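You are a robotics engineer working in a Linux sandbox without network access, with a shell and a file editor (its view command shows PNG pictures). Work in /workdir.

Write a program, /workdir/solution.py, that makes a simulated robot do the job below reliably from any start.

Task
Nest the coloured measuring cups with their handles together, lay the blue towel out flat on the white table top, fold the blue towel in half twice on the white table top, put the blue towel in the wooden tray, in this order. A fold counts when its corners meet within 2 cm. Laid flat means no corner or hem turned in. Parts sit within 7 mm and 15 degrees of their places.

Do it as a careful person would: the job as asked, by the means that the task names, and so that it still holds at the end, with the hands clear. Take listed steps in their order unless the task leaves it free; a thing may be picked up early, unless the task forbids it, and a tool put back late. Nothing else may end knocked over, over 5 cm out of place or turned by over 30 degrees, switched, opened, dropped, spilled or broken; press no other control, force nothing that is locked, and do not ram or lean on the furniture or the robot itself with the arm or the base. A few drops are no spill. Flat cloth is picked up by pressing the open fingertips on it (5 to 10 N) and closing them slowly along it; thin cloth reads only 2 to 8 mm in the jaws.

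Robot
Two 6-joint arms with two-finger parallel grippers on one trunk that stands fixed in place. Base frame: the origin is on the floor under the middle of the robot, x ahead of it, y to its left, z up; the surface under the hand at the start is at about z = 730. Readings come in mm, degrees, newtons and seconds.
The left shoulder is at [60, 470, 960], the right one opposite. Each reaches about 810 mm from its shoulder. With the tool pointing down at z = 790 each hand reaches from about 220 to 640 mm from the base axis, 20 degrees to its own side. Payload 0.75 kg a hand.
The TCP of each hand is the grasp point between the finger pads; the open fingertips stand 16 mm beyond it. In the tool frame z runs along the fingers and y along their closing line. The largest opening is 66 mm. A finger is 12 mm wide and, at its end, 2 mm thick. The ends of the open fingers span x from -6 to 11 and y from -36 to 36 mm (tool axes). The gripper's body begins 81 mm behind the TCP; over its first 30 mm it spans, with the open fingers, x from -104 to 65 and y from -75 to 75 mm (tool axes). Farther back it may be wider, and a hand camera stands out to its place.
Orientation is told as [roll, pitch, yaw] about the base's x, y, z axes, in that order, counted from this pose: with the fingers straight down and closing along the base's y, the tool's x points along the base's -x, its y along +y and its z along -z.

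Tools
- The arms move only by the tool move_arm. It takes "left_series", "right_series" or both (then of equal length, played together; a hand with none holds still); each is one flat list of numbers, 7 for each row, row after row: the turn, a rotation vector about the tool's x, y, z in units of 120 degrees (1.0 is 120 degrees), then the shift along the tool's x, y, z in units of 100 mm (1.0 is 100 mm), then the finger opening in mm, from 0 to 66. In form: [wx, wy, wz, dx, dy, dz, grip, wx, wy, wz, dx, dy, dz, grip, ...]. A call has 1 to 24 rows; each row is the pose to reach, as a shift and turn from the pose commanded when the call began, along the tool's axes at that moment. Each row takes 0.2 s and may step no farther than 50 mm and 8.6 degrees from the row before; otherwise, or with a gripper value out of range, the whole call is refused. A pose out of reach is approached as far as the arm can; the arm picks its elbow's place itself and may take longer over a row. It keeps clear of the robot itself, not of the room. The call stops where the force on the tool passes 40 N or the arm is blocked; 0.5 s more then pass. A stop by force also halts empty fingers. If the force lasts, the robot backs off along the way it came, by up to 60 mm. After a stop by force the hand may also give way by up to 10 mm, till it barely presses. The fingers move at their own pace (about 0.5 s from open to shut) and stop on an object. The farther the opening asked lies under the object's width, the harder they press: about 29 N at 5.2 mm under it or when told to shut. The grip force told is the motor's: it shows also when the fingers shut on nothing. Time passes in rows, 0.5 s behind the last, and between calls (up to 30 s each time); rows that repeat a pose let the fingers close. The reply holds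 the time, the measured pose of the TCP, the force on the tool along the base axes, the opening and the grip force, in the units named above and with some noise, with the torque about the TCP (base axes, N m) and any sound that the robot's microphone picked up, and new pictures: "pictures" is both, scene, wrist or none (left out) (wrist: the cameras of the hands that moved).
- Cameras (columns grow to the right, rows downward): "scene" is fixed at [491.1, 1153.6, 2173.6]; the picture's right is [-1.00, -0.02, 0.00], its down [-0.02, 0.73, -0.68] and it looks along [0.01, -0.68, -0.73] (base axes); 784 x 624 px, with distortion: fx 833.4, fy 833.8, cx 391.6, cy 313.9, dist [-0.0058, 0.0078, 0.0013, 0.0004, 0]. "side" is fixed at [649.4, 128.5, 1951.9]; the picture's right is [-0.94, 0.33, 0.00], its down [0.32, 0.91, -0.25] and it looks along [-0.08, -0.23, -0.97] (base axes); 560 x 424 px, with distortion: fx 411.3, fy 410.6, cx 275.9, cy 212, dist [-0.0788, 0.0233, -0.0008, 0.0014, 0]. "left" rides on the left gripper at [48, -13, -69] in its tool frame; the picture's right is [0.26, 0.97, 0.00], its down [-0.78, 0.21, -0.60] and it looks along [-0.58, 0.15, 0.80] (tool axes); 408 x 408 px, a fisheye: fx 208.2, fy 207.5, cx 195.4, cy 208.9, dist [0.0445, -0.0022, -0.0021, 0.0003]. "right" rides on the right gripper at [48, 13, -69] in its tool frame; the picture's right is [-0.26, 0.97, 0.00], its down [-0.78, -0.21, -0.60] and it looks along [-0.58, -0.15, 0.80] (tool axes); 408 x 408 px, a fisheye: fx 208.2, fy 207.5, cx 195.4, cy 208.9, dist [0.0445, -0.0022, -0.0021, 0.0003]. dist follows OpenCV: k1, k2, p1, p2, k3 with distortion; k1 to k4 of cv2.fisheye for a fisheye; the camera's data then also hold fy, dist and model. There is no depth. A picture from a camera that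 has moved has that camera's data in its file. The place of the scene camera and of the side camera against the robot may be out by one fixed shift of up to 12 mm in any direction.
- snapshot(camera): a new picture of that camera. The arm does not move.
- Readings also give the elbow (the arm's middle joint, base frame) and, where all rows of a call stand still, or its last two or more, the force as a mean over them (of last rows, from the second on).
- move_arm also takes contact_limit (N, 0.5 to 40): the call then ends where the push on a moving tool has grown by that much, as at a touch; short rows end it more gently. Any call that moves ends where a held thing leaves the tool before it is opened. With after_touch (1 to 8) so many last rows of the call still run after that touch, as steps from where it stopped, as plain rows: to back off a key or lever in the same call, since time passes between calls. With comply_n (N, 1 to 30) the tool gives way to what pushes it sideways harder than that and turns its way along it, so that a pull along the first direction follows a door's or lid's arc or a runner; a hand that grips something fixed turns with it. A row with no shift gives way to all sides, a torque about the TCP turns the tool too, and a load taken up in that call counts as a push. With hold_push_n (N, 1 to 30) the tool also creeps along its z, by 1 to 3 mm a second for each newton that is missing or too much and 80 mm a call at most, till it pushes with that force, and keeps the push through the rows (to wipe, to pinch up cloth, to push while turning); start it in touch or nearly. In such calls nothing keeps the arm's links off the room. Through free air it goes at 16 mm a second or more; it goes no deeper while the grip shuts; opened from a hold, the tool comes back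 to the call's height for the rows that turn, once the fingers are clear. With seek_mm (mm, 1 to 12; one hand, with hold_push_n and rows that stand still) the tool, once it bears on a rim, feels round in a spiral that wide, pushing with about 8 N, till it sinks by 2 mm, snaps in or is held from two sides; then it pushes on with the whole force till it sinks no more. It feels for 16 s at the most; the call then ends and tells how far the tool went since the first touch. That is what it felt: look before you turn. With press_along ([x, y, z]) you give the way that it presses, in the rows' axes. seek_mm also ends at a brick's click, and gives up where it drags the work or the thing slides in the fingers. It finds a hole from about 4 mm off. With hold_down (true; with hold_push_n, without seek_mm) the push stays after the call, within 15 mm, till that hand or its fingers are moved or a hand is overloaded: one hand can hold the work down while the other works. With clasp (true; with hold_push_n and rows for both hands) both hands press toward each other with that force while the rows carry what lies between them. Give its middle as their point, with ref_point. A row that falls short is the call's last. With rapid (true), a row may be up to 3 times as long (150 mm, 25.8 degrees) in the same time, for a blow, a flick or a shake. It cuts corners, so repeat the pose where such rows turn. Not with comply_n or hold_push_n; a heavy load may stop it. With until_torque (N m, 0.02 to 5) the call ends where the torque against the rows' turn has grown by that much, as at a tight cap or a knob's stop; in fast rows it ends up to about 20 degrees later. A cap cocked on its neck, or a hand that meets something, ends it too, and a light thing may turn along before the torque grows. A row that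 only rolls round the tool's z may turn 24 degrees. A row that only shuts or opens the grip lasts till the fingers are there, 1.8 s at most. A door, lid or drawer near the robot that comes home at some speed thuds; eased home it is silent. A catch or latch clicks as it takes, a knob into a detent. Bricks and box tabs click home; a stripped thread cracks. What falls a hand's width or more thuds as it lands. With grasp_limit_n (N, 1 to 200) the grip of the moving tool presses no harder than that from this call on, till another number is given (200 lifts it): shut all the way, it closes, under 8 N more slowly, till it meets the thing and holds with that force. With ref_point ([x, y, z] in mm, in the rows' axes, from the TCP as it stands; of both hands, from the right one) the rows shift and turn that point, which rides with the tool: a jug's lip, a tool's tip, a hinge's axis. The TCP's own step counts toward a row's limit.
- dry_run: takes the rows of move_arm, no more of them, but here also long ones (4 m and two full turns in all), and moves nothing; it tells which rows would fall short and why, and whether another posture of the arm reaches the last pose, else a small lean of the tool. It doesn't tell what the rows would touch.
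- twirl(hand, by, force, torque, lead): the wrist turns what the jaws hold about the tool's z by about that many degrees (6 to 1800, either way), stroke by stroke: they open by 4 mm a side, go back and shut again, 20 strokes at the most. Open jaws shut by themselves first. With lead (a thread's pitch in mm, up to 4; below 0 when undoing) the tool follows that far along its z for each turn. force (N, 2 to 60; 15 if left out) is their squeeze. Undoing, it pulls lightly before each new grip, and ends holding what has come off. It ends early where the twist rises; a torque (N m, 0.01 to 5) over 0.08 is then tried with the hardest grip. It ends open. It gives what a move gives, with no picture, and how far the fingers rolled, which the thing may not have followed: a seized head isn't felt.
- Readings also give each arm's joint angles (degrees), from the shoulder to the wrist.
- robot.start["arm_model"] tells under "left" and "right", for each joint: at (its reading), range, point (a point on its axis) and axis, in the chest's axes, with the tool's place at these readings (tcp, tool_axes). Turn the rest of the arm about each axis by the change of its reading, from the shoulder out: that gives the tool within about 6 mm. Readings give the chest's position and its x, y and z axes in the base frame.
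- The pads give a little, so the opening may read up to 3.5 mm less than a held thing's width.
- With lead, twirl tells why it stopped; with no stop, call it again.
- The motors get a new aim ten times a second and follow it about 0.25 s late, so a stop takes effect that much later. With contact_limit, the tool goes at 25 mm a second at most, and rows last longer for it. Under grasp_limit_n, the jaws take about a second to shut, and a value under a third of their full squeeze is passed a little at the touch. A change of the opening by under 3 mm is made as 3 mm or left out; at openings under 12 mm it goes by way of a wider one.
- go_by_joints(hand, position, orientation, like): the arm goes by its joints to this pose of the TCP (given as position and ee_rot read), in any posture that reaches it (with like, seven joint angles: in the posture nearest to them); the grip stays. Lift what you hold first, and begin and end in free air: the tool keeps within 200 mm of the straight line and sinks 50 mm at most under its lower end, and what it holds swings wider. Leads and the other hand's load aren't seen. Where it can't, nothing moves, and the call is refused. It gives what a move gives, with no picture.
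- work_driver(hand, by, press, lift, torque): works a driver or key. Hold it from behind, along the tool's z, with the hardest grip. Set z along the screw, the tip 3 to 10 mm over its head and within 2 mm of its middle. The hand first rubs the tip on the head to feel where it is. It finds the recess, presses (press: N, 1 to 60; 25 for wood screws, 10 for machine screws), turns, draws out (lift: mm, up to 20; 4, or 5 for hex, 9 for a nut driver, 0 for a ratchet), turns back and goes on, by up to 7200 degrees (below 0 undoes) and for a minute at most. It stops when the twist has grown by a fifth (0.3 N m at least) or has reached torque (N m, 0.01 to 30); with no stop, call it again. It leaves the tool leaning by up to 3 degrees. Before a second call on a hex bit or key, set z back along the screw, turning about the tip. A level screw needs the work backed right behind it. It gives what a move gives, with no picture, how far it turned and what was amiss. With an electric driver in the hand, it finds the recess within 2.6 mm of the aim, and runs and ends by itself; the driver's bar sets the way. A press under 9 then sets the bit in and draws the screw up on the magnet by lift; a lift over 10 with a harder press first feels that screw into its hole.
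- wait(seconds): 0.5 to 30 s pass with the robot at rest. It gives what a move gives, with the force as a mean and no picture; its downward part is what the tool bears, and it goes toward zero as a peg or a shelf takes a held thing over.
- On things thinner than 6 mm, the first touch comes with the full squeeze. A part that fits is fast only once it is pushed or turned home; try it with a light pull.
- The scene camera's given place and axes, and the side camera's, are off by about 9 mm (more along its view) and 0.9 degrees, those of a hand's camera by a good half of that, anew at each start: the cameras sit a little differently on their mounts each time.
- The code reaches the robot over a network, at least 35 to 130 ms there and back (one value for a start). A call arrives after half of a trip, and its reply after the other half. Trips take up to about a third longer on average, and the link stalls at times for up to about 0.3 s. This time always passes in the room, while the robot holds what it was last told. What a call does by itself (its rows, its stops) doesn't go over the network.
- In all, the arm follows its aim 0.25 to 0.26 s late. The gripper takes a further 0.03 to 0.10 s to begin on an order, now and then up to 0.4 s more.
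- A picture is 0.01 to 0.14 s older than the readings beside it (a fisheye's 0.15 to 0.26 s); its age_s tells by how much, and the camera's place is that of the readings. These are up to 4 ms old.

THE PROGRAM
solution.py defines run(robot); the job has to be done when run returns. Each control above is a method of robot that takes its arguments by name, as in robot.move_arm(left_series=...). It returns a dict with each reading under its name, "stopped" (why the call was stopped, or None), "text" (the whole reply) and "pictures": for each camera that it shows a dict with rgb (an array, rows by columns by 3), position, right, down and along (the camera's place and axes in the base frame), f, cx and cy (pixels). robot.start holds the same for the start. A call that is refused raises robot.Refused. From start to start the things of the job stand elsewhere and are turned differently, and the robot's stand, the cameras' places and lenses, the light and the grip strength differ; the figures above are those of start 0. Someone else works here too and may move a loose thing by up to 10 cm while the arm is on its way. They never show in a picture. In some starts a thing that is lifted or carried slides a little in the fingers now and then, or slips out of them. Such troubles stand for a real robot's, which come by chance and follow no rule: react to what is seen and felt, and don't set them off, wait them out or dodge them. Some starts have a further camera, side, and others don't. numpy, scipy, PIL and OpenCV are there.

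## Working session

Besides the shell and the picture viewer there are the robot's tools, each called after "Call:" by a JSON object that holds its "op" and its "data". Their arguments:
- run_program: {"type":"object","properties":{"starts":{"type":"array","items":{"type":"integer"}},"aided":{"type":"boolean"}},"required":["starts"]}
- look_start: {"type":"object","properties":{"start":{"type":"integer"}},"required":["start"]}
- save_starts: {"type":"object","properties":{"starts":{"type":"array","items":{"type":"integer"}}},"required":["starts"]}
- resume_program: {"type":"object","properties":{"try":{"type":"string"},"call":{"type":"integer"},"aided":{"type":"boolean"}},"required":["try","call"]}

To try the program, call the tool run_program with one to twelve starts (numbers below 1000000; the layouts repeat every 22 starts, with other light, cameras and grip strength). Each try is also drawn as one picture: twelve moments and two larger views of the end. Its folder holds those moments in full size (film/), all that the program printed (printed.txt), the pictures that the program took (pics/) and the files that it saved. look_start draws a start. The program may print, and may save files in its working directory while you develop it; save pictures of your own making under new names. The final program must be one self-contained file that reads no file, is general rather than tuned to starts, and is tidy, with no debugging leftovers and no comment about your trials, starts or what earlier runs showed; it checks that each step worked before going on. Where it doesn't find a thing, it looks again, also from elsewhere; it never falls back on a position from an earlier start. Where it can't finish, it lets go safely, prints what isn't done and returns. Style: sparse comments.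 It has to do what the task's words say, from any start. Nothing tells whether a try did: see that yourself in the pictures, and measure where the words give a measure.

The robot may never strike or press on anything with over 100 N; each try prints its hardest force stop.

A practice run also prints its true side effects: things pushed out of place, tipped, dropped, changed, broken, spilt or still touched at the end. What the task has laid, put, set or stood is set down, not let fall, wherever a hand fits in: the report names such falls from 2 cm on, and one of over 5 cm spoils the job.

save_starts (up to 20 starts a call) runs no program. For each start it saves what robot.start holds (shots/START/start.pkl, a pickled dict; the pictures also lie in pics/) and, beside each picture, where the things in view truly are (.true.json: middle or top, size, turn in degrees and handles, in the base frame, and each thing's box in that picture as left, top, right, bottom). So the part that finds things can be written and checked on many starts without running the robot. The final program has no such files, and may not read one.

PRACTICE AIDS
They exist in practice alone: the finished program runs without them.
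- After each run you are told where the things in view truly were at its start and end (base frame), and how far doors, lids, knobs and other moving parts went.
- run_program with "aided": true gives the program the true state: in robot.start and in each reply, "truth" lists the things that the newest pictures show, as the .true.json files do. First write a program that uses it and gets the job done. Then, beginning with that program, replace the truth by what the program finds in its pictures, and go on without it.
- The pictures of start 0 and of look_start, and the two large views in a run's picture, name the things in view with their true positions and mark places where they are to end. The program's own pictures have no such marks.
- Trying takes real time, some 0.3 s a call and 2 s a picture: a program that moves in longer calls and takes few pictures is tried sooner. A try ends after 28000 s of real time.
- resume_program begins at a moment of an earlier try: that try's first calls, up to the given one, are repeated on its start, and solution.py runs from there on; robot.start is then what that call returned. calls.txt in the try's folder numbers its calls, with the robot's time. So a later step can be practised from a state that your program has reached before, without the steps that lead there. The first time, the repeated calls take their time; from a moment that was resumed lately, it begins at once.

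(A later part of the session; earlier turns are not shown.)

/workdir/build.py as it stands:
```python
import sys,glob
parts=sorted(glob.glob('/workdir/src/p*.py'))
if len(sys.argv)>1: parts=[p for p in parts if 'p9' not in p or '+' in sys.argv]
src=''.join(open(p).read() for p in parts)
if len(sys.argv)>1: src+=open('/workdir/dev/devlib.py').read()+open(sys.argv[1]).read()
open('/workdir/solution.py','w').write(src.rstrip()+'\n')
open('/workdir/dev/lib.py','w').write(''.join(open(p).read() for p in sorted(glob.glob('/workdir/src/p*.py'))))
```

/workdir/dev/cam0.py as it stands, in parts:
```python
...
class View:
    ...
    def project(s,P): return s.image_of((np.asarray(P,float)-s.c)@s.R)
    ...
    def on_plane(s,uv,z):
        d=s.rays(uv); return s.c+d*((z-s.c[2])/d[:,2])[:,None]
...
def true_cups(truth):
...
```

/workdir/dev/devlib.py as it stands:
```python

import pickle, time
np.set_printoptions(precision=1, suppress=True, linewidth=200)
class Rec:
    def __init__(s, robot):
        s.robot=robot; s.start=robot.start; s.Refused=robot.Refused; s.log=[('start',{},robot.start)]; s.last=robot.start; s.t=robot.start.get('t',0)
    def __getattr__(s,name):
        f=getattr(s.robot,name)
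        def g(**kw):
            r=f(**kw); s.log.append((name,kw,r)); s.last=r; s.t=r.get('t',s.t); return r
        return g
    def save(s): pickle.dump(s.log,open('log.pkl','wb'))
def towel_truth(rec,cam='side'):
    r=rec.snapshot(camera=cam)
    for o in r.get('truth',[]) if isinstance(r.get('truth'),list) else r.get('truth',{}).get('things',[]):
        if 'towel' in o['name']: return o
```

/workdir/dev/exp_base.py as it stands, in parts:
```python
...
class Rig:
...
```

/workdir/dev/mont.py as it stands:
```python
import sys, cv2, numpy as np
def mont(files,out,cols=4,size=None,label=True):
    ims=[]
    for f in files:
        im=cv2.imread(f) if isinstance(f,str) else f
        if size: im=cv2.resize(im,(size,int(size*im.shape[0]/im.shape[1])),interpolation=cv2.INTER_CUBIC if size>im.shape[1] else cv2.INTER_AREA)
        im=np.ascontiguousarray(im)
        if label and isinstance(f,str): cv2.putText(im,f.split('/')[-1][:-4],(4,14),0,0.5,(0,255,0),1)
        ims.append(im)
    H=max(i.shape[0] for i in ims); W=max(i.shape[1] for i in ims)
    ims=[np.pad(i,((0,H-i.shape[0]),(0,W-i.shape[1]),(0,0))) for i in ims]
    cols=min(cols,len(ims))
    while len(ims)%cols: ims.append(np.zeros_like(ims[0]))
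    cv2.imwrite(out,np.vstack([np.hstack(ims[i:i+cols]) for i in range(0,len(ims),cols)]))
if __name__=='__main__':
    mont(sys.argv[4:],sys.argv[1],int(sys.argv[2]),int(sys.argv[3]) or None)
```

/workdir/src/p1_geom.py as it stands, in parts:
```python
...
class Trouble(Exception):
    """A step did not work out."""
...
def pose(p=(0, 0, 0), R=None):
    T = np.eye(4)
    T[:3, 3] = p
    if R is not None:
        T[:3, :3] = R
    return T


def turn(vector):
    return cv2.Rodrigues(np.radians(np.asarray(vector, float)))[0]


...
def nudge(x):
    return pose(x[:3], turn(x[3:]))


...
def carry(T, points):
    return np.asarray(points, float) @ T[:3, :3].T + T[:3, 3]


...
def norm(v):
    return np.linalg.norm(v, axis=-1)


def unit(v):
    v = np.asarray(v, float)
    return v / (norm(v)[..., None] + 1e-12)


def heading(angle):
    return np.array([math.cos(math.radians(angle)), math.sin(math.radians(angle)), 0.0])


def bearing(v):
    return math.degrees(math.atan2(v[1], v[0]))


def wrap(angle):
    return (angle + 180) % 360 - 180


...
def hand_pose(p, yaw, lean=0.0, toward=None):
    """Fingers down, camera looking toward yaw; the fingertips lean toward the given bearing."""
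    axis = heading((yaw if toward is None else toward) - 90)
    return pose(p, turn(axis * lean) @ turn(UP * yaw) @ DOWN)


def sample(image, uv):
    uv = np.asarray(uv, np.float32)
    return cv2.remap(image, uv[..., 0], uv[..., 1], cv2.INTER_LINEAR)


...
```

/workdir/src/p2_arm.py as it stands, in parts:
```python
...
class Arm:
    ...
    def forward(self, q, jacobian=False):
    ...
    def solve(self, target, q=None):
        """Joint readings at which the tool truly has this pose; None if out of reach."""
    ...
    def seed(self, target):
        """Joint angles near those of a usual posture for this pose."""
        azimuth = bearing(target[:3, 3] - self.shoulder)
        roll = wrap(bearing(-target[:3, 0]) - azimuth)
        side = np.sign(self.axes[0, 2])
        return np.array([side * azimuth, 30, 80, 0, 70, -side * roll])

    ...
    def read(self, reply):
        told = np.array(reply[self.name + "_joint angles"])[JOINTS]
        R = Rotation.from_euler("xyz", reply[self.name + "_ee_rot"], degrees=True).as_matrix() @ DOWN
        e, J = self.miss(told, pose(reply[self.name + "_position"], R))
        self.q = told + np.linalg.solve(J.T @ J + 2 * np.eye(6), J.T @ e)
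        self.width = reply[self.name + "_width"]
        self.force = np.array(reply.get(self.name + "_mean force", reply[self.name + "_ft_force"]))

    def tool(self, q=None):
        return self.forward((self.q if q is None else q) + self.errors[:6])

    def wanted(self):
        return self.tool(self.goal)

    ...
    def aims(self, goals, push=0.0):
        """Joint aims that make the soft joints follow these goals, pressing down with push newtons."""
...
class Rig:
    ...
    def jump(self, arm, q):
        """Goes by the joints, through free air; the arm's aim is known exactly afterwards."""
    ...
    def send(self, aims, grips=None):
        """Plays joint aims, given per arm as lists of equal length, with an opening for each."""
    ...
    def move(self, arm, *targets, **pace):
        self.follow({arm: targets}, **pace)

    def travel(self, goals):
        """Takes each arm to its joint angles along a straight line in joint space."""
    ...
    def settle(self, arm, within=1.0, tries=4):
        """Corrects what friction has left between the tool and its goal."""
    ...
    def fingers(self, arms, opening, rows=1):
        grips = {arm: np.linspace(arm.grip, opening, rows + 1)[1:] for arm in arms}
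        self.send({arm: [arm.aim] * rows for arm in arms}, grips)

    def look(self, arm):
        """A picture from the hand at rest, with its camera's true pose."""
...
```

```bash
cd /workdir && cat > src/p3_sight.py <<'E'

# ---------------------------------------------------------------- seeing the cups

# name, radius, height, hue range, least saturation; largest first
CUP_KINDS = [("red", 59.85, 46.6, -12, 9, 0.40), ("orange", 44.9, 45.9, 10, 31, 0.62),
             ("yellow", 41.2, 45.4, 35, 60, 0.40), ("green", 35.1, 44.6, 95, 160, 0.25),
             ("teal", 30.5, 44.0, 165, 201, 0.30), ("pink", 26.05, 42.9, 305, 347, 0.22),
             ("purple", 19.45, 42.4, 235, 290, 0.28)]
HANDLE = 50.0
WALL = 2.0


def balance(view):
    """Adds the picture's colours relative to the white table top."""
    height, width = view.rgb.shape[:2]
    uv = np.stack(np.meshgrid(np.arange(4, width, 4), np.arange(4, height, 4)), -1).reshape(-1, 2)
    x, y, _ = view.on_plane(uv, TABLE).T
    colours = view.rgb[uv[:, 1], uv[:, 0]].astype(float)
    bright = colours.max(1)
    pale = (colours.min(1) > 0.55 * bright) & (bright < 250) & (colours[:, 2] < 1.15 * colours[:, 0])
    on_table = pale & (x > 270) & (x < 800) & (y > -400) & (y < 240)
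    pick = on_table if on_table.sum() > 60 else pale
    pick &= bright > 0.6 * np.percentile(bright[pick], 80)
    view.white = np.median(colours[pick], 0).astype(np.float32)
    view.image = cv2.GaussianBlur(view.rgb.astype(np.float32), (0, 0), 0.6) / view.white
    view.hue, view.saturation, view.value = cv2.split(cv2.cvtColor(view.image, cv2.COLOR_RGB2HSV))
    view.dark = (view.value < 0.36) & (view.saturation * view.value < 0.09)
    return view


class Cup:
    """One measuring cup; its frame sits in the middle of its foot, with x along the handle."""

    def __init__(self, name, radius, height, hue_from, hue_to, saturation):
        self.name, self.radius, self.height = name, radius, height
        self.colour = hue_from, hue_to, saturation
        self.pose = None
        self.nested = False

    def mask(self, view):
        low, high, saturation = self.colour
        return (((view.hue - low) % 360 < high - low) & (view.saturation > saturation) & ~view.dark).astype(np.float32)

    def spot(self, view, foot=TABLE):
        """The place where the cup's colour fills a disc of its size, at the level of both rim and foot."""
        cell = 2.0
        grid = np.stack(np.meshgrid(np.arange(100, 920, cell), np.arange(-420, 440, cell), [foot]), -1)[:, :, 0]
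        mask = self.mask(view)
        hull = sample(mask, view.project(grid + UP * self.height))
        if not self.nested:
            hull *= sample(mask, view.project(grid))
        span = np.arange(-self.radius - 12, self.radius + 12 + cell, cell)
        r = np.hypot(*np.meshgrid(span - span.mean(), span - span.mean()))
        disc, ring = r < self.radius - 1, (r > self.radius + 3) & (r < self.radius + 12)
        score = cv2.filter2D(hull, -1, np.float32(disc / disc.sum() - ring / ring.sum()), borderType=cv2.BORDER_CONSTANT)
        best = np.unravel_index(score.argmax(), score.shape)
        return grid[best], float(score[best])

    def handle_yaw(self, view, place):
        """The bearing of the handle, and how clearly it shows."""
        yaws = np.arange(0, 360, 2)
        along = np.array([heading(a) for a in yaws])[:, None, None]
        across = np.cross(UP, along)
        reach = np.arange(self.radius + 8, self.radius + HANDLE - 3, 3)[None, :, None, None]
        mask = self.mask(view)

        def cover(offsets):
            points = place + UP * self.height + along * reach + across * np.array(offsets)[:, None]
            return sample(mask, view.project(points.reshape(len(yaws), -1, 3))).mean(1)

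        score = cover([-6, -3, 0, 3, 6]) - cover([-18, -14, 14, 18])
        score = (score + np.roll(score, 1) + np.roll(score, -1)) / 3
        return float(yaws[score.argmax()]), float(score.max())

    def outline(self, eye):
        """Points of the silhouette as seen from eye, their tangents and their outward directions."""
        radius, height = self.radius, self.height
        radial = np.array([heading(a) for a in np.arange(3, 360, 6)])
        near = radial @ eye > radius
        if self.nested:
            radial, near = radial[~near], near[~near]
        points = [np.where(near[:, None], radial * (radius - 0.3) + UP * 0.3, radial * radius + UP * height)]
        tangents = [np.cross(UP, radial)]
        outward = [radial + np.where(near[:, None], -UP, UP) * 0.7]
        if not self.nested and norm(eye[:2]) > radius + 3:
            for side in (-1, 1):
                r = heading(bearing(eye) + side * math.degrees(math.acos(radius / norm(eye[:2]))))
                points.append(r * radius + UP * np.linspace(5, height - 5, 7)[:, None])
                tangents.append(np.tile(UP, (7, 1)))
                outward.append(np.tile(r, (7, 1)))
        x = np.linspace(4, HANDLE - 9, 8)
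        half = 7.1 + 3.9 * x / HANDLE
        rim = np.vstack([np.c_[x, half], np.c_[x, -half], np.c_[[HANDLE] * 3, [-3, 0, 3]]])
        rim = np.c_[rim + [radius, 0], np.full(len(rim), height)]
        out = np.array([[0, 1, 0]] * 8 + [[0, -1, 0]] * 8 + [[1, 0, 0]] * 3, float)
        rim[:, 2] -= 2.5 * (((eye - rim) * out).sum(1) > 0)
        return np.vstack(points + [rim]), np.vstack(tangents + [np.cross(UP, out)]), np.vstack(outward + [out])

    def edges(self, view, seen, reach):
        """Silhouette points, with the pixels and normals of the colour edges found within reach of them.

        seen is the cup's pose in the camera's frame.
        """
        points, tangents, outward = self.outline(inv(seen)[:3, 3])
        uv = view.pixels(carry(seen, points))
        along = view.pixels(carry(seen, points + tangents / 2)) - uv
        normals = unit(along[:, ::-1] * [1, -1])
        normals *= np.sign((normals * (view.pixels(carry(seen, points + outward / 2)) - uv)).sum(1))[:, None]
        offsets = np.arange(-reach - 3, reach + 3.01, 0.5)
        cut = sample(self.mask(view), uv[:, None] + normals[:, None] * offsets[:, None])
        steps = np.lib.stride_tricks.sliding_window_view(cut, 13, 1) @ (np.r_[np.ones(6), 0, -np.ones(6)] / 6)
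        best = (steps - 0.3 * np.abs(offsets[6:-6]) / reach).argmax(1)
        found, offset = steps[np.arange(len(uv)), best] > 0.55, offsets[6:-6][best]
        for _ in range(2):
            line = uv[:, None] + normals[:, None] * (offset[:, None] + np.arange(-3, 3.01, 0.25))[..., None]
            colours = sample(view.image, line)
            colours -= 0.75 * colours.mean(2, keepdims=True)
            inside, outside = colours[:, :3].mean(1, keepdims=True), colours[:, -3:].mean(1, keepdims=True)
            share = ((colours - outside) * (inside - outside)).sum(2) / (((inside - outside) ** 2).sum(2) + 1e-9)
            offset = offset + (share.clip(0, 1).mean(1) - 0.5) * 6.25
        found &= sample(np.float32(~view.dark), line[:, -4:]).min(1) > 0.5
        return points[found], (uv + normals * offset[:, None])[found], normals[found]

    def fit(self, view, guess, spread, reaches=(10, 5, 2.5, 2.5)):
        """Refines a pose; spread is the doubt about its six freedoms. Also tells how many edge points agree."""
        base, x = inv(view.pose) @ guess, np.zeros(6)
        for reach in reaches:
            edges = self.edges(view, base @ nudge(x), reach)
            if len(edges[0]) < 12:
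                return guess, 0
            x = robust_fit(lambda x: misfit(view, base @ nudge(x), edges), x, spread, max(0.5, reach / 4))
        return guess @ nudge(x), int((np.abs(misfit(view, base @ nudge(x), edges)) < 1.2).sum())


def misfit(view, seen, edges):
    points, pixels, normals = edges
    return ((view.pixels(carry(seen, points)) - pixels) * normals).sum(1)


def robust_fit(residuals, x, spread, noise, rounds=4, mean=0.0):
    """Gauss-Newton fit that discounts outliers, with a Gaussian prior of the given spread about mean."""
    prior = 1 / np.asarray(spread, float) ** 2
    for _ in range(rounds):
        r = residuals(x)
        J = np.stack([(residuals(x + 0.01 * step) - r) / 0.01 for step in np.eye(len(x))], 1)
        weights = 1 / (noise**2 + r**2)
        x = x - np.linalg.solve(J.T @ (J * weights[:, None]) + np.diag(prior), J.T @ (weights * r) + prior * (x - mean))
    return x


def standing(x, y, yaw, foot=TABLE):
    return pose((x, y, foot), turn(UP * yaw))


def yaw_of(T):
    return bearing(T[:3, 0])


# ---------------------------------------------------------------- calibration

ERROR_SPREAD = np.array([1.2, 1.5, 2, 3, 3, 3, 4, 4, 8, 0.5, 0.5, 0.5])


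def calibrate(rig, cups, views):
    """Finds the cups, and with them the errors of both arms' joint readings and camera mounts."""
    def cameras(x):
        return [view.arm.camera(view.q, x[:24].reshape(2, 12)[rig.arms.index(view.arm)]) for view in views]

    def adopt(x):
        for arm, errors in zip(rig.arms, x[:24].reshape(2, 12)):
            arm.errors = errors.copy()
        for view, camera in zip(views, cameras(x)):
            view.pose = camera

    x = np.concatenate([arm.errors for arm in rig.arms])
    for noise in (8.0, 3.0):
        spots = [(k, cup, *cup.spot(view)) for k, view in enumerate(views) for cup in cups]
        spots = [(k, cup, place) for k, cup, place, score in spots if score > 0.55]
        known = [cup for cup in cups if sum(other is cup for _, other, _ in spots) >= 2]
        if len(known) < 4:
            raise Trouble("too few cups in view to calibrate the arms")
        spots = [(k, known.index(cup), views[k].project(place + UP * cup.height / 2), place)
                 for k, cup, place in spots if cup in known]
        places = np.array([np.median([p for _, j, _, p in spots if j == i], 0) for i in range(len(known))])

        def blobs(x):
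            eyes = [inv(camera) for camera in cameras(x)]
            middles = [at(xy, TABLE + cup.height / 2) for xy, cup in zip(x[24:].reshape(-1, 2), known)]
            return np.concatenate([views[k].pixels(carry(eyes[k], middles[i])) - uv for k, i, uv, _ in spots])

        x = np.r_[x[:24], places[:, :2].ravel()]
        spread = np.r_[ERROR_SPREAD, ERROR_SPREAD, np.full(2 * len(known), 1e5)]
        x = robust_fit(blobs, robust_fit(blobs, x, spread, 2 * noise), spread, noise / 2)
        adopt(x)

    places = x[24:].reshape(-1, 2)
    yaws = [max((cup.handle_yaw(view, at(xy, TABLE)) for view in views), key=lambda found: found[1])[0]
            for cup, xy in zip(known, places)]
    count = 24 + 3 * len(known)
    x = np.r_[x[:24], np.c_[places, yaws].ravel(), np.zeros(6 * len(views))]
    spread = np.r_[ERROR_SPREAD, ERROR_SPREAD, np.full(count - 24, 1e5), np.tile([0.5, 0.5, 0.5, 0.12, 0.12, 0.12], len(views))]

    def sights(x):
        poses = [standing(*place) for place in x[24:count].reshape(-1, 3)]
        eyes = [inv(camera @ nudge(own)) for camera, own in zip(cameras(x), x[count:].reshape(-1, 6))]
        return [(view, cup, eye @ T) for view, eye in zip(views, eyes) for cup, T in zip(known, poses)]

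    for reach in (7, 3.5, 2.5):
        edges = [cup.edges(view, seen, reach) for view, cup, seen in sights(x)]

        def outlines(x):
            return np.concatenate([misfit(view, seen, found) for (view, _, seen), found in zip(sights(x), edges)])

        x = robust_fit(outlines, x, spread, reach / 3, rounds=2)
    adopt(x)
    for cup, place in zip(known, x[24:count].reshape(-1, 3)):
        cup.pose = standing(*place)
    return float(np.median(np.abs(outlines(x))))

E
python3 build.py; cat > tmp/t1.py <<'E'
import sys,time,pickle,glob,json; sys.path.insert(0,'dev')
from lib import *
import cam0
np.set_printoptions(precision=1,suppress=True,linewidth=200)
class R: pass
for s in (0,1,7):
  L=pickle.load(open(f'runs/004_start{s}/log.pkl','rb'))
  rb=R(); rb.start=L[0]['r']; rig=Rig(rb); views=[]
  for e in L[1:]:
    for h,p in (e['r'].get('pictures') or {}).items():
        if h in('left','right'):
            a=getattr(rig,h); a.read(e['r']); v=View(p); v.arm=a; v.q=a.q.copy(); v.pose=a.camera(v.q); views.append(balance(v))
  views=[v for v in views if v.arm is rig.left][:12:3]+[v for v in views if v.arm is rig.right][:12:3]
  cups=[Cup(*k) for k in CUP_KINDS]
  t=time.time(); print(s,len(views),calibrate(rig,cups,views),time.time()-t)
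  th=[]
  for f in sorted(glob.glob(f'shots/{s}/pics/*.true.json')): th+=json.load(open(f))['things']
  tc=cam0.true_cups(th)
  print(rig.left.errors,rig.right.errors)
  print([np.r_[c.pose[:2,3]-tc[i][:2],wrap(yaw_of(c.pose)-tc[i][2])] if c.pose is not None else None for i,c in enumerate(cups)])
E
python3 tmp/t1.py
```

```text
0 8 0.3110440295716006 4.607390642166138
[ 0.5 -0.2  0.4 -2.3  1.8 -3.1 -1.6  3.4  7.6  0.1  0.3  0.4] [ 1.4 -0.  -0.7 -3.4  1.7  2.5 -4.4 -8.6 -3.9 -0.2 -0.3 -0.1]
[array([-13.8,  12.7,  -1.7]), array([-1.2,  2.1,  3.5]), array([-9. ,  6.5,  0.4]), array([ -7.6,   5.9, 107.6]), array([-6.6,  8.4,  0.1]), array([ -3.7,   4.5, -31.3]), None]
1 8 0.24831365611497205 4.4743125438690186
[-2.4 -1.   3.2  4.  -1.5  4.2  1.8  2.9  7.4  0.6  0.4  0.2] [ 1.2 -0.2 -0.6 -0.3 -1.9 -0.  -1.5 -1.7  4.7 -0.1  0.1  0.1]
[array([-2.8, 13.4,  1. ]), array([ 2.7, 10.6,  0.6]), array([-8.1, 10.8,  0.9]), array([-6.1,  9.4,  1.2]), array([-5.5, 15.4,  0.3]), array([-0.9,  8.9,  0.9]), None]
7 8 0.20587392574715752 4.332104921340942
[-0.6 -0.8  1.8  0.8 -2.4 -0.3  4.5  4.9  5.5  0.3  0.3  0.1] [ 1.  -0.5 -0.4 -1.9 -0.7 -1.2 -1.1  3.3 11.1 -0.1 -0.8 -0.6]
[array([ 3. ,  5.2, -0.1]), array([ 4.1,  0.7, 75. ]), array([0.7, 6.3, 0. ]), array([0.8, 6.3, 0.5]), array([ 5.6,  7.4, -0.3]), None, None]
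```

```bash
cd /workdir && cat > tmp/t2.py <<'E'
import sys,pickle; sys.path.insert(0,'dev')
from lib import *
np.set_printoptions(precision=2,suppress=True,linewidth=200)
E_=[];T_=[]
for s in (0,1,7):
  L=pickle.load(open(f'runs/004_start{s}/log.pkl','rb'))
  A={h:Arm(h,L[0]['r']) for h in('left','right')}
  for e in L:
    if not e['tag'].startswith('dir'): continue
    h=e['hand']; a=A[h]; a.read(e['r']); T,J=a.forward(a.q,True)
    J=J.copy(); J[:3]*=180/math.pi
    E_.append(a.q-e['qc']); T_.append(J.T@np.r_[a.force,1000*np.array(e['r'][h+'_torque'])])
E_=np.array(E_);T_=np.array(T_)
for j in range(6): print(j,np.polyfit(E_[:,j],T_[:,j],1),np.corrcoef(E_[:,j],T_[:,j])[0,1].round(2),T_[:,j].std().round(),E_[:,j].std().round(2))
E
python3 tmp/t2.py
cat > src/p4_cups.py <<'E'

# ---------------------------------------------------------------- the cups

PARK = {"left": ((300, 330, 1000), -30), "right": ((300, -330, 1000), 30)}
SURVEY = {"left": [((400, 260, 930), -60, 0), ((520, 240, 930), -140, -8), ((420, 130, 960), 0, -12),
                   ((460, 80, 905), 70, 0), ((340, 40, 920), 15, 18)],
          "right": [((450, -100, 925), 125, 0), ((470, 20, 935), 60, 25), ((380, -40, 960), 50, -5),
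                    ((280, 10, 905), 0, 0), ((370, -10, 905), 150, 10)]}


def reach_for(arm, target):
    return arm.solve(target, arm.seed(target))


def park(rig, *arms):
    rig.travel({arm: reach_for(arm, hand_pose(*PARK[arm.name])) for arm in arms})


def survey(rig, cups):
    for arm in rig.arms:
        rig.jump(arm, reach_for(arm, hand_pose(*PARK[arm.name])))
    views = []
    for arm in rig.arms[::-1]:
        for place in SURVEY[arm.name]:
            rig.travel({arm: reach_for(arm, hand_pose(*place))})
            views.append(balance(rig.look(arm)))
        park(rig, arm)
    return calibrate(rig, cups, views)

E
cat > dev/e1.py <<'E'

def things(r):
    t=r.get('truth',[]); return t['things'] if isinstance(t,dict) else t
def true_cups(truth):
    out={}
    D=[120,90,82,70,61,52,39]
    for o in truth:
        if 'measure' in o['name']:
            i=int(np.argmin([abs(o['size'][1]-d) for d in D])); a=math.radians(o['yaw'])
            out[i]=np.array([o['centre'][0]-25*math.cos(a),o['centre'][1]-25*math.sin(a),o['yaw']])
    return out
def run(robot):
    rec=Rec(robot)
    try:
        rig=Rig(rec); cups=[Cup(*k) for k in CUP_KINDS]
        print('res',survey(rig,cups),rec.t)
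        tc=true_cups(things(robot.start))
        print(rig.left.errors,rig.right.errors)
        for i,c in enumerate(cups):
            if c.pose is not None and i in tc: print(c.name,np.r_[c.pose[:2,3]-tc[i][:2],wrap(yaw_of(c.pose)-tc[i][2])],end=' ')
        print()
        pickle.dump([a.errors for a in rig.arms],open('err.pkl','wb'))
        a=rig.right
        for xy,yaw in (((275,-270),30),((600,-340),0)):
            lean=0 if xy[0]<500 else 0
            rig.travel({a:reach_for(a,hand_pose(at(xy,900),yaw))})
            rig.fingers([a],0)
            rig.move(a,hand_pose(at(xy,790),yaw)); print('at790',a.tool()[:3,3]-a.wanted()[:3,3],end=' ')
            rig.settle(a); print(a.tool()[:3,3]-a.wanted()[:3,3],end=' ')
            rig.move(a,hand_pose(at(xy,746),yaw),step=10); print('746',a.tool()[:3,3]-a.wanted()[:3,3],a.force,end=' ')
            rig.send({a:a.aims([a.goal]*3,6)}); print('push',a.tool()[:3,3]-a.wanted()[:3,3],a.force)
            rig.move(a,hand_pose(at(xy,900),yaw))
    finally: rec.save()
E
python3 build.py dev/e1.py; python3 - <<'E'
import sys,pickle; sys.path.insert(0,'/workdir/dev')
from lib import *
np.set_printoptions(precision=0,suppress=True,linewidth=200)
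st=pickle.load(open('/workdir/shots/0/start.pkl','rb'))
for n in SURVEY:
    a=Arm(n,st)
    for p in SURVEY[n]+[PARK[n]]: print(n,p,reach_for(a,hand_pose(*p)))
E
```

```text
0 [202.    -8.84] 0.36 100.0 0.18
1 [ 1053.57 -1247.76] 0.96 1328.0 1.21
2 [1266.29 -518.09] 0.71 852.0 0.48
3 [163.5    4.49] 0.37 77.0 0.17
4 [ 552.71 -111.68] 0.6 285.0 0.31
5 [58.46 -5.32] 0.47 35.0 0.28
left ((400, 260, 930), -60, 0) [ 32.  12. 100.  -0.  68. -28.]
left ((520, 240, 930), -140, -8) [  29.   32.   69.   -8.   77. -109.]
left ((420, 130, 960), 0, -12) [40. 37. 55.  8. 97. 41.]
left ((460, 80, 905), 70, 0) [ 44.  47.  47.   0.  87. 114.]
left ((340, 40, 920), 15, 18) [ 64.  31.  73. -18.  73.  84.]
left ((300, 330, 1000), -30) [ 30. -14. 117.   0.  77.   0.]
right ((450, -100, 925), 125, 0) [ 44.  40.  55.  -0.  85. -82.]
right ((470, 20, 935), 60, 25) [ 49.  46.  46.   5.  63. -13.]
right ((380, -40, 960), 50, -5) [ 53.  45.  39.   0. 101.   3.]
right ((280, 10, 905), 0, 0) [65. 38. 62.  0. 80. 65.]
right ((370, -10, 905), 150, 10) [ 52.  47.  47.  10.  87. -98.]
right ((300, -330, 1000), 30) [ 30. -14. 117.   0.  77.   0.]
```

Call:
{"op": "run_program", "data": {"starts": [0,3,5,17], "aided": true}}

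```text
start 0: the program ran to its end; ended at 79 s after 48 calls; force stops 0; side effects: none; picture: runs/006_start0/film.png
truly, at the start (base frame, mm): plastic measure middle [636.0, 111.0, 753.0], turned 6.0 degrees; plastic measure middle [681.0, -105.0, 753.0], turned 37.0 degrees; plastic measure middle [308.0, 231.0, 753.0], turned -155.0 degrees; plastic measure middle [350.0, 98.0, 752.0], turned 174.0 degrees; plastic measure middle [545.0, 270.0, 752.0], turned 146.0 degrees; plastic measure middle [519.0, -9.0, 752.0], turned -3.0 degrees; plastic measure middle [337.0, -41.0, 751.0], turned 172.0 degrees; blue towel middle [505.0, -223.0, 758.0], its own corners [[544.0, -225.0, 731.0], [477.0, -349.0, 731.0], [553.0, -265.0, 731.0], [487.0, -93.0, 731.0]], 18% lying open; white table top top [595.0, -190.0, 730.0], turned 90.0 degrees; wooden tray top [555.0, -499.0, 736.0], turned -93.0 degrees
truly, at the end (base frame, mm): plastic measure middle [636.0, 111.0, 753.0], turned 6.0 degrees; plastic measure middle [681.0, -105.0, 753.0], turned 37.0 degrees; plastic measure middle [308.0, 231.0, 753.0], turned -155.0 degrees; plastic measure middle [350.0, 98.0, 752.0], turned 174.0 degrees; plastic measure middle [545.0, 270.0, 752.0], turned 146.0 degrees; plastic measure middle [519.0, -9.0, 752.0], turned -3.0 degrees; plastic measure middle [337.0, -41.0, 751.0], turned 172.0 degrees; blue towel middle [505.0, -223.0, 758.0], its own corners [[544.0, -225.0, 731.0], [477.0, -349.0, 731.0], [553.0, -265.0, 731.0], [487.0, -93.0, 731.0]], 18% lying open; white table top top [595.0, -190.0, 730.0], turned 90.0 degrees; wooden tray top [555.0, -499.0, 736.0], turned -93.0 degrees; wooden tray middle [555.0, -499.0, 745.0], turned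 -93.0 degrees
res 0.2668448383324622 51.7
[ 0.9  0.3 -0.7 -2.5  2.3 -2.6 -4.1  3.9  5.5  0.3  0.3  0.4] [ 1.4  0.1 -0.7 -3.8  1.9  2.7 -4.7 -8.6 -5.9 -0.2 -0.1  0.1]
red [-2.3  0.4  0.5] orange [ 0.6 -4.5  0.6] yellow [-8.5  1.2  0.1] green [-7.2 -0.5  0.7] teal [-4.1  2.8  0.3] pink [-3.5 -2.1  0.7] purple [-6.4 -3.5  0.3] 
at790 [-0.7  2.5  3.4] [ 0.4  0.1 -0.1] 746 [3.  2.4 2.7] [-3.6 -3.7  3.1] push [3.3 2.3 1.3] [-1.9 -2.1 23.4]
at790 [ 0.8 -0.5  2.8] [ 0.1 -0.8  0.1] 746 [ 1.1 -0.3  2.4] [-11.6  -2.7   4.3] push [2.1 0.  1.7] [ 0.6 -0.6 27.6]

start 3: the program ran to its end; ended at 75 s after 47 calls; force stops 0; side effects: none; picture: runs/006_start3/film.png
truly, at the start (base frame, mm): plastic measure middle [592.0, 128.0, 753.0], turned 1.0 degrees; plastic measure middle [626.0, -2.0, 753.0], turned 3.0 degrees; plastic measure middle [421.0, 209.0, 753.0], turned -175.0 degrees; plastic measure middle [406.0, 92.0, 752.0], turned -167.0 degrees; plastic measure middle [699.0, 264.0, 752.0], turned 150.0 degrees; plastic measure middle [444.0, -9.0, 752.0], turned 8.0 degrees; plastic measure middle [330.0, -128.0, 751.0], turned -80.0 degrees; blue towel middle [453.0, -268.0, 761.0], its own corners [[500.0, -259.0, 731.0], [437.0, -385.0, 731.0], [483.0, -346.0, 794.0], [438.0, -138.0, 731.0]], 18% lying open; white table top top [595.0, -190.0, 730.0], turned 90.0 degrees; wooden tray top [548.0, -504.0, 736.0], turned -93.0 degrees; wooden tray middle [548.0, -504.0, 745.0], turned -93.0 degrees
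truly, at the end (base frame, mm): plastic measure middle [592.0, 128.0, 753.0], turned 1.0 degrees; plastic measure middle [626.0, -2.0, 753.0], turned 3.0 degrees; plastic measure middle [421.0, 209.0, 753.0], turned -175.0 degrees; plastic measure middle [406.0, 92.0, 752.0], turned -167.0 degrees; plastic measure middle [699.0, 264.0, 752.0], turned 150.0 degrees; plastic measure middle [444.0, -9.0, 752.0], turned 8.0 degrees; plastic measure middle [330.0, -128.0, 751.0], turned -80.0 degrees; blue towel middle [453.0, -268.0, 761.0], its own corners [[500.0, -259.0, 731.0], [437.0, -385.0, 731.0], [483.0, -346.0, 794.0], [438.0, -138.0, 731.0]], 18% lying open; white table top top [595.0, -190.0, 730.0], turned 90.0 degrees; wooden tray top [548.0, -504.0, 736.0], turned -93.0 degrees; wooden tray middle [548.0, -504.0, 745.0], turned -93.0 degrees
res 0.2659737426602043 49.1
[-0.3  0.  -0.6  2.1 -1.8 -1.5  0.1 -2.4 -0.3 -0.1  0.2  0.2] [-1.8 -1.3  1.   2.5  1.6  0.1  0.6 -1.2 -3.5 -0.5  0.6  0.4]
red [ 7.3 -7.  -0.9] orange [  6.5 -10.5  81.1] yellow [ 6.4 -3.7 -0.6] green [ 3.7 -5.4 -0.6] teal [12.6 -7.  -0. ] pink [ 2.5 -8.2 -0.6] purple [-0.5 -8.3 -1.2] 
at790 [-1.5 -1.   2.9] [ 0.4  0.4 -0.3] 746 [1.6 0.5 3.5] [-9.4 -6.9 15.9] push [1.6 0.6 3.4] [-6.3 -5.9 28.9]
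at790 [ 0.7 -0.4 -0.5] [ 0.7 -0.4 -0.5] 746 [ 0.1 -1.   6.9] [-18.9  -4.5  13.9] push [ 0.9 -1.   6.3] [-3.4 -1.1 35.7]

start 5: the program ran to its end; ended at 80 s after 51 calls; force stops 0; side effects: none; picture: runs/006_start5/film.png
truly, at the start (base frame, mm): plastic measure middle [610.0, 126.0, 753.0], turned 4.0 degrees; plastic measure middle [652.0, -69.0, 753.0], turned -3.0 degrees; plastic measure middle [338.0, 254.0, 753.0], turned 88.0 degrees; plastic measure middle [422.0, 116.0, 752.0], turned -165.0 degrees; plastic measure middle [633.0, 275.0, 752.0], turned 94.0 degrees; plastic measure middle [442.0, -35.0, 752.0], turned -165.0 degrees; plastic measure middle [338.0, -59.0, 751.0], turned -91.0 degrees; blue towel middle [496.0, -261.0, 759.0], its own corners [[540.0, -259.0, 731.0], [469.0, -384.0, 731.0], [550.0, -328.0, 741.0], [471.0, -129.0, 731.0]], 18% lying open; white table top top [595.0, -190.0, 730.0], turned 90.0 degrees; wooden tray top [451.0, -533.0, 736.0], turned -91.0 degrees; wooden tray middle [451.0, -533.0, 745.0], turned -91.0 degrees
truly, at the end (base frame, mm): plastic measure middle [610.0, 126.0, 753.0], turned 4.0 degrees; plastic measure middle [652.0, -69.0, 753.0], turned -3.0 degrees; plastic measure middle [338.0, 254.0, 753.0], turned 88.0 degrees; plastic measure middle [422.0, 116.0, 752.0], turned -165.0 degrees; plastic measure middle [633.0, 275.0, 752.0], turned 94.0 degrees; plastic measure middle [442.0, -35.0, 752.0], turned -165.0 degrees; plastic measure middle [338.0, -59.0, 751.0], turned -91.0 degrees; blue towel middle [496.0, -261.0, 759.0], its own corners [[540.0, -259.0, 731.0], [469.0, -384.0, 731.0], [550.0, -328.0, 741.0], [471.0, -129.0, 731.0]], 18% lying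 open; white table top top [595.0, -190.0, 730.0], turned 90.0 degrees; wooden tray top [451.0, -533.0, 736.0], turned -91.0 degrees; wooden tray middle [451.0, -533.0, 745.0], turned -91.0 degrees
res 0.2519023234962676 50.6
[-1.7 -0.3  0.1  5.2 -0.8 -1.7 -0.9  0.9 -4.   0.4 -0.1 -0. ] [-0.9 -0.9  0.7  1.3  0.5  2.1 -3.4 -6.4  1.8  0.4 -0.   0.1]
red [ 4.9 -5.2 -0.9] orange [ 4.6 -8.4 83.4] yellow [ 1.1 -2.  -0.1] green [ 1.9 -4.5 -0.1] teal [ 6.2 -3.3 -0.2] pink [ 1.2 -6.8 -0.2] purple [-0.7 -6.9  0.2] 
at790 [1.1 2.2 4.1] [-0.1  0.2 -0.6] 746 [1.9 2.  3.4] [-7.5 -8.  13.8] push [2.1 1.9 3.3] [-5.2 -5.5 33.3]
at790 [ 1.   0.5 -0.5] [ 0.2 -0.8 -0.1] 746 [ 0.6 -0.9  5.5] [-7.1 -2.2 11.8] push [ 0.8 -1.1  5.2] [-4.3 -0.7 33.7]

start 17: the program ran to its end; ended at 79 s after 52 calls; force stops 0; side effects: none; picture: runs/006_start17/film.png
truly, at the start (base frame, mm): plastic measure middle [583.0, 107.0, 753.0], turned -2.0 degrees; plastic measure middle [690.0, -137.0, 753.0], turned -18.0 degrees; plastic measure middle [354.0, 208.0, 753.0], turned 179.0 degrees; plastic measure middle [371.0, 93.0, 752.0], turned 178.0 degrees; plastic measure middle [542.0, 261.0, 752.0], turned -179.0 degrees; plastic measure middle [512.0, -21.0, 752.0], turned -168.0 degrees; plastic measure middle [366.0, -39.0, 751.0], turned -40.0 degrees; blue towel middle [495.0, -257.0, 759.0], its own corners [[543.0, -251.0, 731.0], [477.0, -381.0, 731.0], [542.0, -306.0, 731.0], [471.0, -110.0, 731.0]], 19% lying open; white table top top [595.0, -190.0, 730.0], turned 90.0 degrees; wooden tray top [541.0, -501.0, 736.0], turned -80.0 degrees
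truly, at the end (base frame, mm): plastic measure middle [583.0, 107.0, 753.0], turned -2.0 degrees; plastic measure middle [690.0, -137.0, 753.0], turned -18.0 degrees; plastic measure middle [354.0, 208.0, 753.0], turned 179.0 degrees; plastic measure middle [371.0, 93.0, 752.0], turned 178.0 degrees; plastic measure middle [542.0, 261.0, 752.0], turned -179.0 degrees; plastic measure middle [512.0, -21.0, 752.0], turned -168.0 degrees; plastic measure middle [366.0, -39.0, 751.0], turned -40.0 degrees; blue towel middle [495.0, -257.0, 759.0], its own corners [[543.0, -251.0, 731.0], [477.0, -381.0, 731.0], [542.0, -306.0, 731.0], [471.0, -110.0, 731.0]], 19% lying open; white table top top [595.0, -190.0, 730.0], turned 90.0 degrees; wooden tray top [541.0, -501.0, 736.0], turned -80.0 degrees; wooden tray middle [541.0, -501.0, 745.0], turned -80.0 degrees
res 0.2345337868319574 49.1
[ -0.4   0.1  -0.1   3.6  -2.2   1.    3.7   5.8 -10.2  -0.3   0.2   0. ] [-1.2 -0.5 -0.3 -0.4  4.6  5.  -1.9 -3.9  5.5  0.4 -0.1  0.1]
red [  3.1 -10.7  -1.2] orange [  0.6 -17.  161.6] yellow [ 2.  -5.5 -0.7] green [ 0.1 -7.6 -1.1] teal [ 5.9 -8.4 -0.9] pink [ -0.7 -12.2  -1.2] purple [-3.4 -8.7 -0.9] 
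at790 [1.  1.5 1.9] [-0.  -0.3  0.2] 746 [1.8 1.  3.8] [-8.6 -8.1 11.8] push [1.8 1.1 3.4] [-5.8 -5.7 32.4]
at790 [ 2.7 -1.7 -0.8] [0.4 0.5 0.3] 746 [1.9 1.  7. ] [-8.7 -2.6  8.6] push [2.6 0.8 6.2] [-10.7  -3.1  26.9]
```

```bash
cd /workdir && cat > tmp/f2.py <<'E'
import sys,pickle; sys.path.insert(0,'dev')
from lib import *
from mont import mont
ims=[]
for s in (0,3):
    L=pickle.load(open(f'runs/006_start{s}/log.pkl','rb'))
    for h in('left','right'):
        st=np.stack([r['pictures'][h]['rgb'] for n,k,r in L if n=='snapshot' and h in r['pictures']]).astype(float)
        im=np.percentile(st,75,axis=0); im=(255*(im/255)**.6).astype(np.uint8)
        ims.append(cv2.resize(im[120:408,:,::-1],None,fx=2,fy=2,interpolation=cv2.INTER_CUBIC))
mont(ims,'tmp/m.png',2)
L=pickle.load(open(f'runs/006_start3/log.pkl','rb'))
mont([r['pictures'][k['camera']]['rgb'][...,::-1] for n,k,r in L if n=='snapshot'],'tmp/z.png',5,330)
E
python3 tmp/f2.py
```

```text
(no output)
```

View /workdir/tmp/m.png

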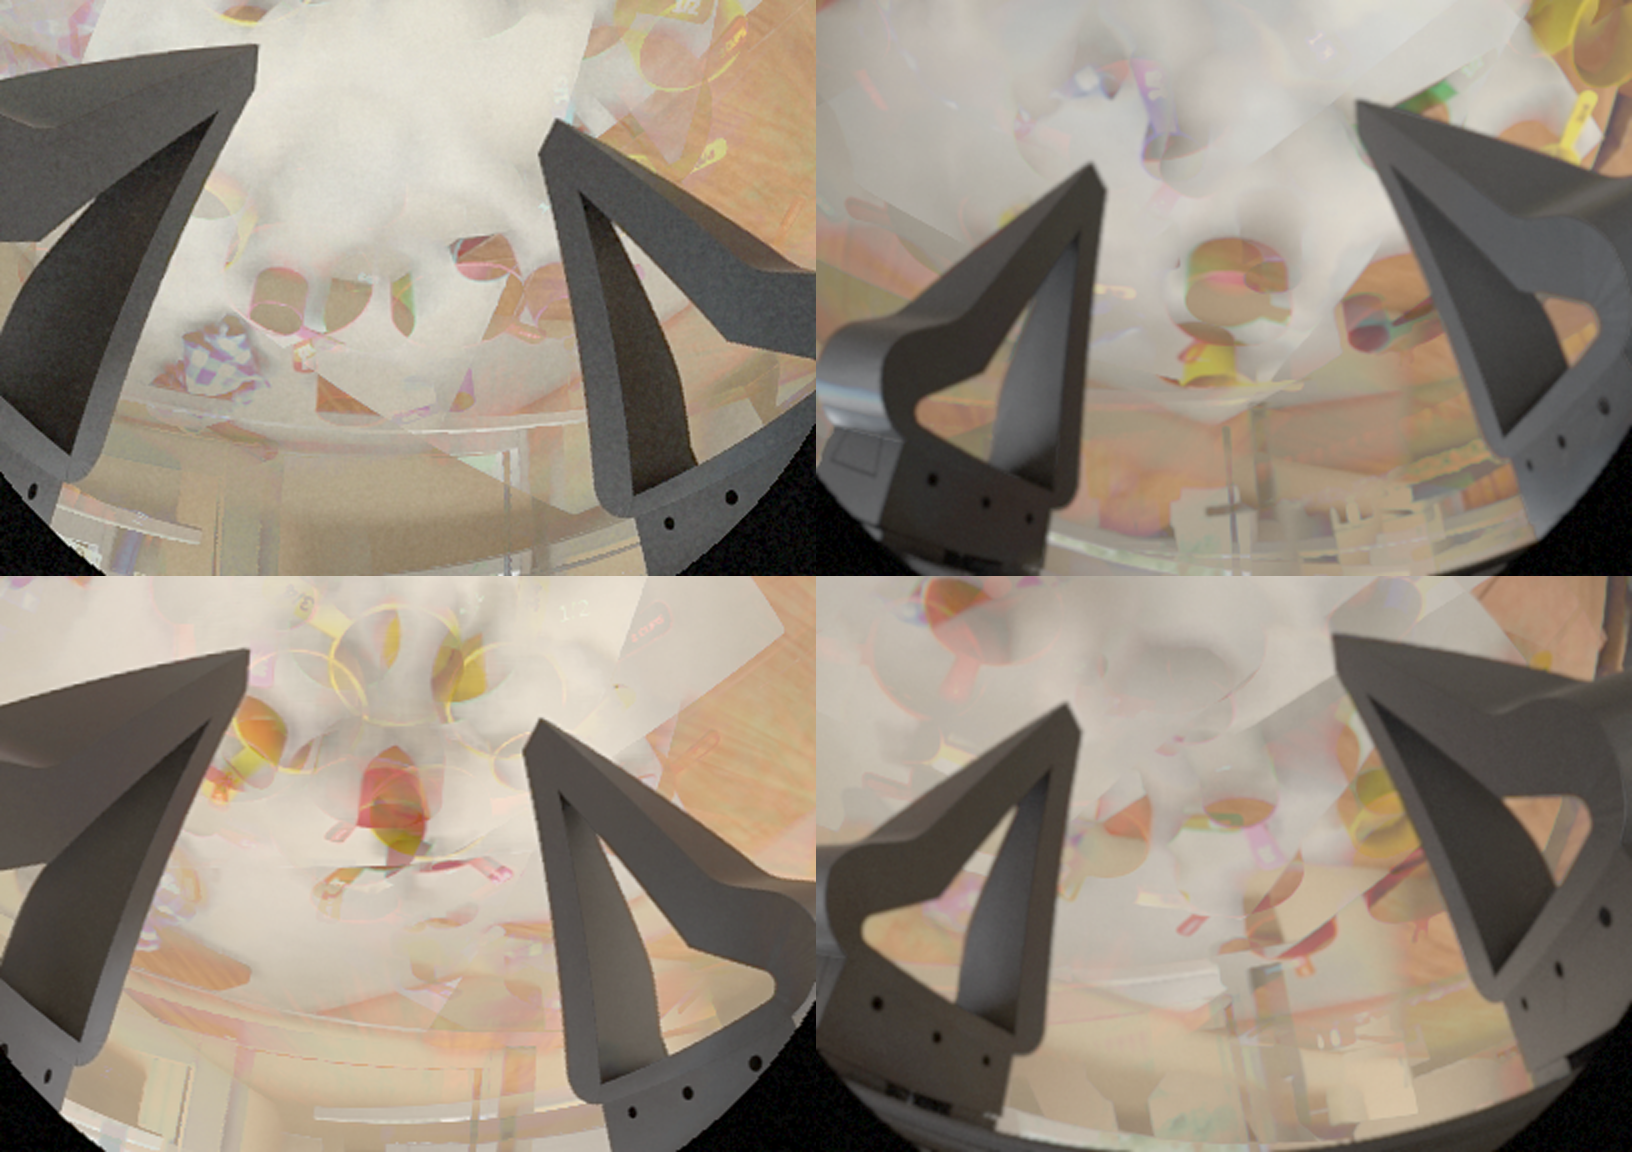

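View /workdir/tmp/z.png

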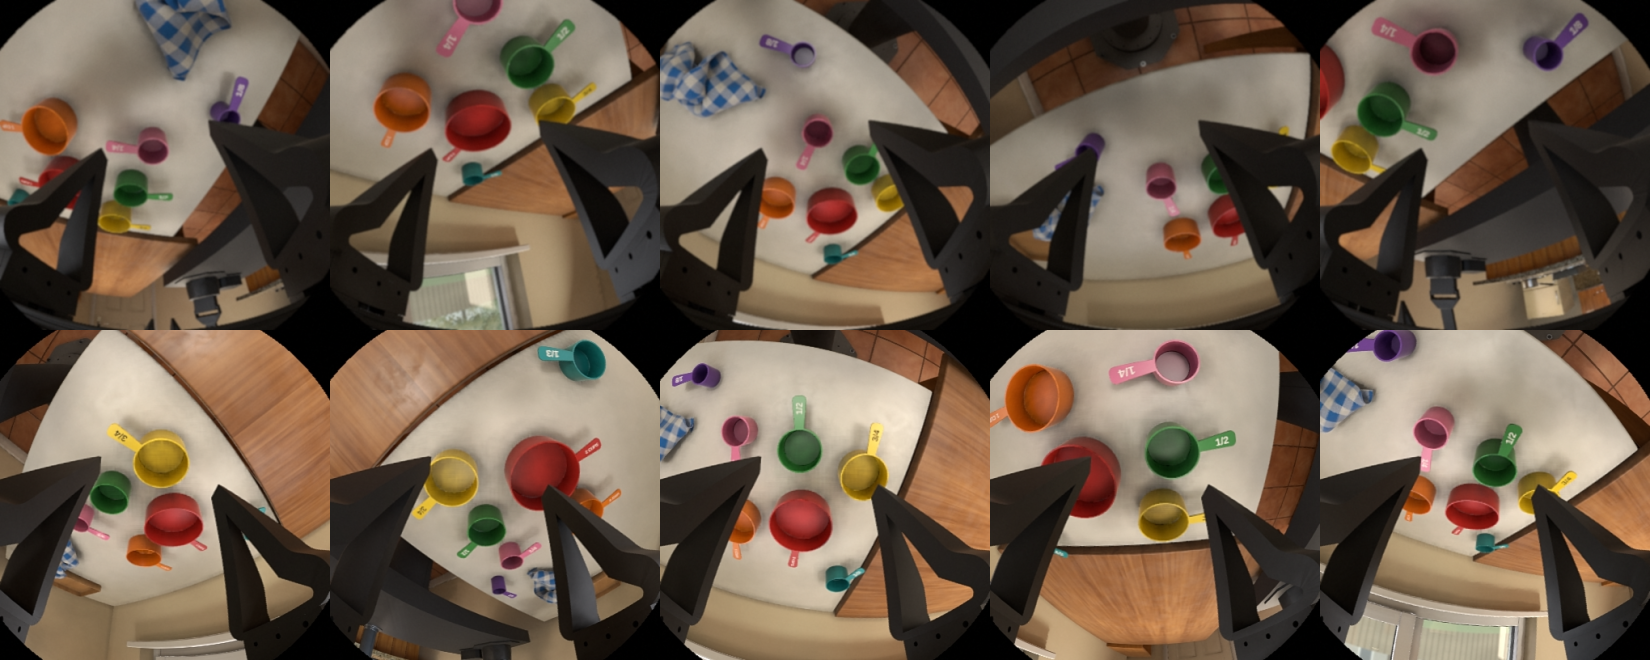

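```bash
cd /workdir && python3 - <<'E'
s=open('src/p3_sight.py').read()
s=s.replace('''ERROR_SPREAD = np.array([1.2, 1.5, 2, 3, 3, 3, 4, 4, 8, 0.5, 0.5, 0.5])

''','''ERROR_SPREAD = np.array([1.2, 1.5, 2, 3, 3, 3, 4, 4, 8, 0.5, 0.5, 0.5])
TIP_CORNERS = np.array([[8.0, -33.0, TIP], [8.0, 33.0, TIP]])


def fingertip_pixels(arm, views):
    """Pixels of the open fingertips' corners, which stay put while the background changes."""
    grey = np.percentile([view.image.max(2) for view in views], 80, axis=0).astype(np.float32)
    expected = views[0].pixels(carry(inv(arm.mount), TIP_CORNERS))
    offsets = np.stack(np.meshgrid(np.arange(-36, 36, 0.25), np.arange(-36, 36, 0.25)), -1)
    pixels = []
    for uv, other in zip(expected, expected[::-1]):
        patch = sample(grey, uv + offsets)
        finger = np.uint8(patch < np.mean(np.percentile(patch, [4, 60])))
        _, labels, stats, _ = cv2.connectedComponentsWithStats(finger)
        points = offsets[labels == 1 + stats[1:, cv2.CC_STAT_AREA].argmax()]
        outward = points @ unit([0.35 * np.sign(other[0] - uv[0]), -1])
        pixels.append(uv + points[outward > outward.max() - 0.3].mean(0))
    return np.array(pixels)

''')
open('src/p3_sight.py','w').write(s)
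E
python3 build.py; cat > tmp/f3.py <<'E'
import sys,pickle; sys.path.insert(0,'dev')
from lib import *
from mont import mont
np.set_printoptions(precision=1,suppress=True,linewidth=200)
ims=[];P={'left':[],'right':[]}
def tri(a,v,px):
    f=lambda x:(v.pixels(carry(inv(a.mount),TIP_CORNERS+x))-px).ravel()
    r=least_squares(f,np.zeros(3)); return r.x,np.abs(r.fun).max()
for s in range(26):
    st=pickle.load(open(f'shots/{s}/start.pkl','rb'))
    for h in('left','right'):
        a=Arm(h,st); v=View(st['pictures'][h]); 
        try: balance(v); px=fingertip_pixels(a,[v])
        except Exception as e: print(s,h,e); continue
        x,r=tri(a,v,px)
        if r<1 and np.abs(x).max()<25: P[h].append(x)
for h in P: print(h,len(P[h]),np.mean(P[h],0),np.median(P[h],0),np.std(P[h],0))
for s in (0,3,5,17):
    L=pickle.load(open(f'runs/006_start{s}/log.pkl','rb')); er=pickle.load(open(f'runs/006_start{s}/err.pkl','rb'))
    for h,e in zip(('left','right'),er):
        a=Arm(h,L[0][2]); V=[balance(View(r['pictures'][h])) for n,k,r in L if n=='snapshot' and h in r['pictures']]
        px=fingertip_pixels(a,V); x,r=tri(a,V[0],px); a.mount=a.mount@nudge(e[6:]); print(s,h,x,round(r,2),'after cal',tri(a,V[0],px)[0])
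        im=np.percentile([v.rgb for v in V],80,axis=0).astype(np.uint8)[...,::-1]
        for p in px:
            u=p.round().astype(int); c=cv2.resize(im[u[1]-12:u[1]+13,u[0]-12:u[0]+13],None,fx=8,fy=8,interpolation=cv2.INTER_CUBIC); cv2.circle(c,tuple(((p-u+12.5)*8).astype(int)),2,(0,0,255),-1); ims.append(c)
mont(ims,'tmp/m.png',8)
E
python3 tmp/f3.py
```

```text
left 13 [ 1.9 -1.5 -1.9] [ 1.5 -0.5 -2. ] [3.1 3.  4. ]
right 18 [ 2.5  1.9 -2.7] [ 2.2  2.5 -2.6] [4.3 3.3 5.5]
0 left [ 9.4 -0.  -6.2] 0.04 after cal [ 2.7 -1.8 -4. ]
0 right [-8.1  3.  -1.9] 1.05 after cal [ 3.   0.8 -1.7]
3 left [ 1.5 -0.3 -6.3] 0.12 after cal [ 3.6 -0.3 -5.3]
3 right [ 1.9 -1.4  1.6] 1.19 after cal [ 3.6  1.  -0.7]
5 left [ 1.4  1.2 -2.6] 0.47 after cal [ 3.3 -0.5 -6. ]
5 right [-1.4  3.3 -7.1] 0.72 after cal [ 3.9  1.2 -1.6]
17 left [ 1.7 -4.1  3.7] 0.37 after cal [ 3.7 -0.4 -8.2]
17 right [ 1.7  2.7 -7.6] 0.65 after cal [ 2.7  0.8 -0.5]
```

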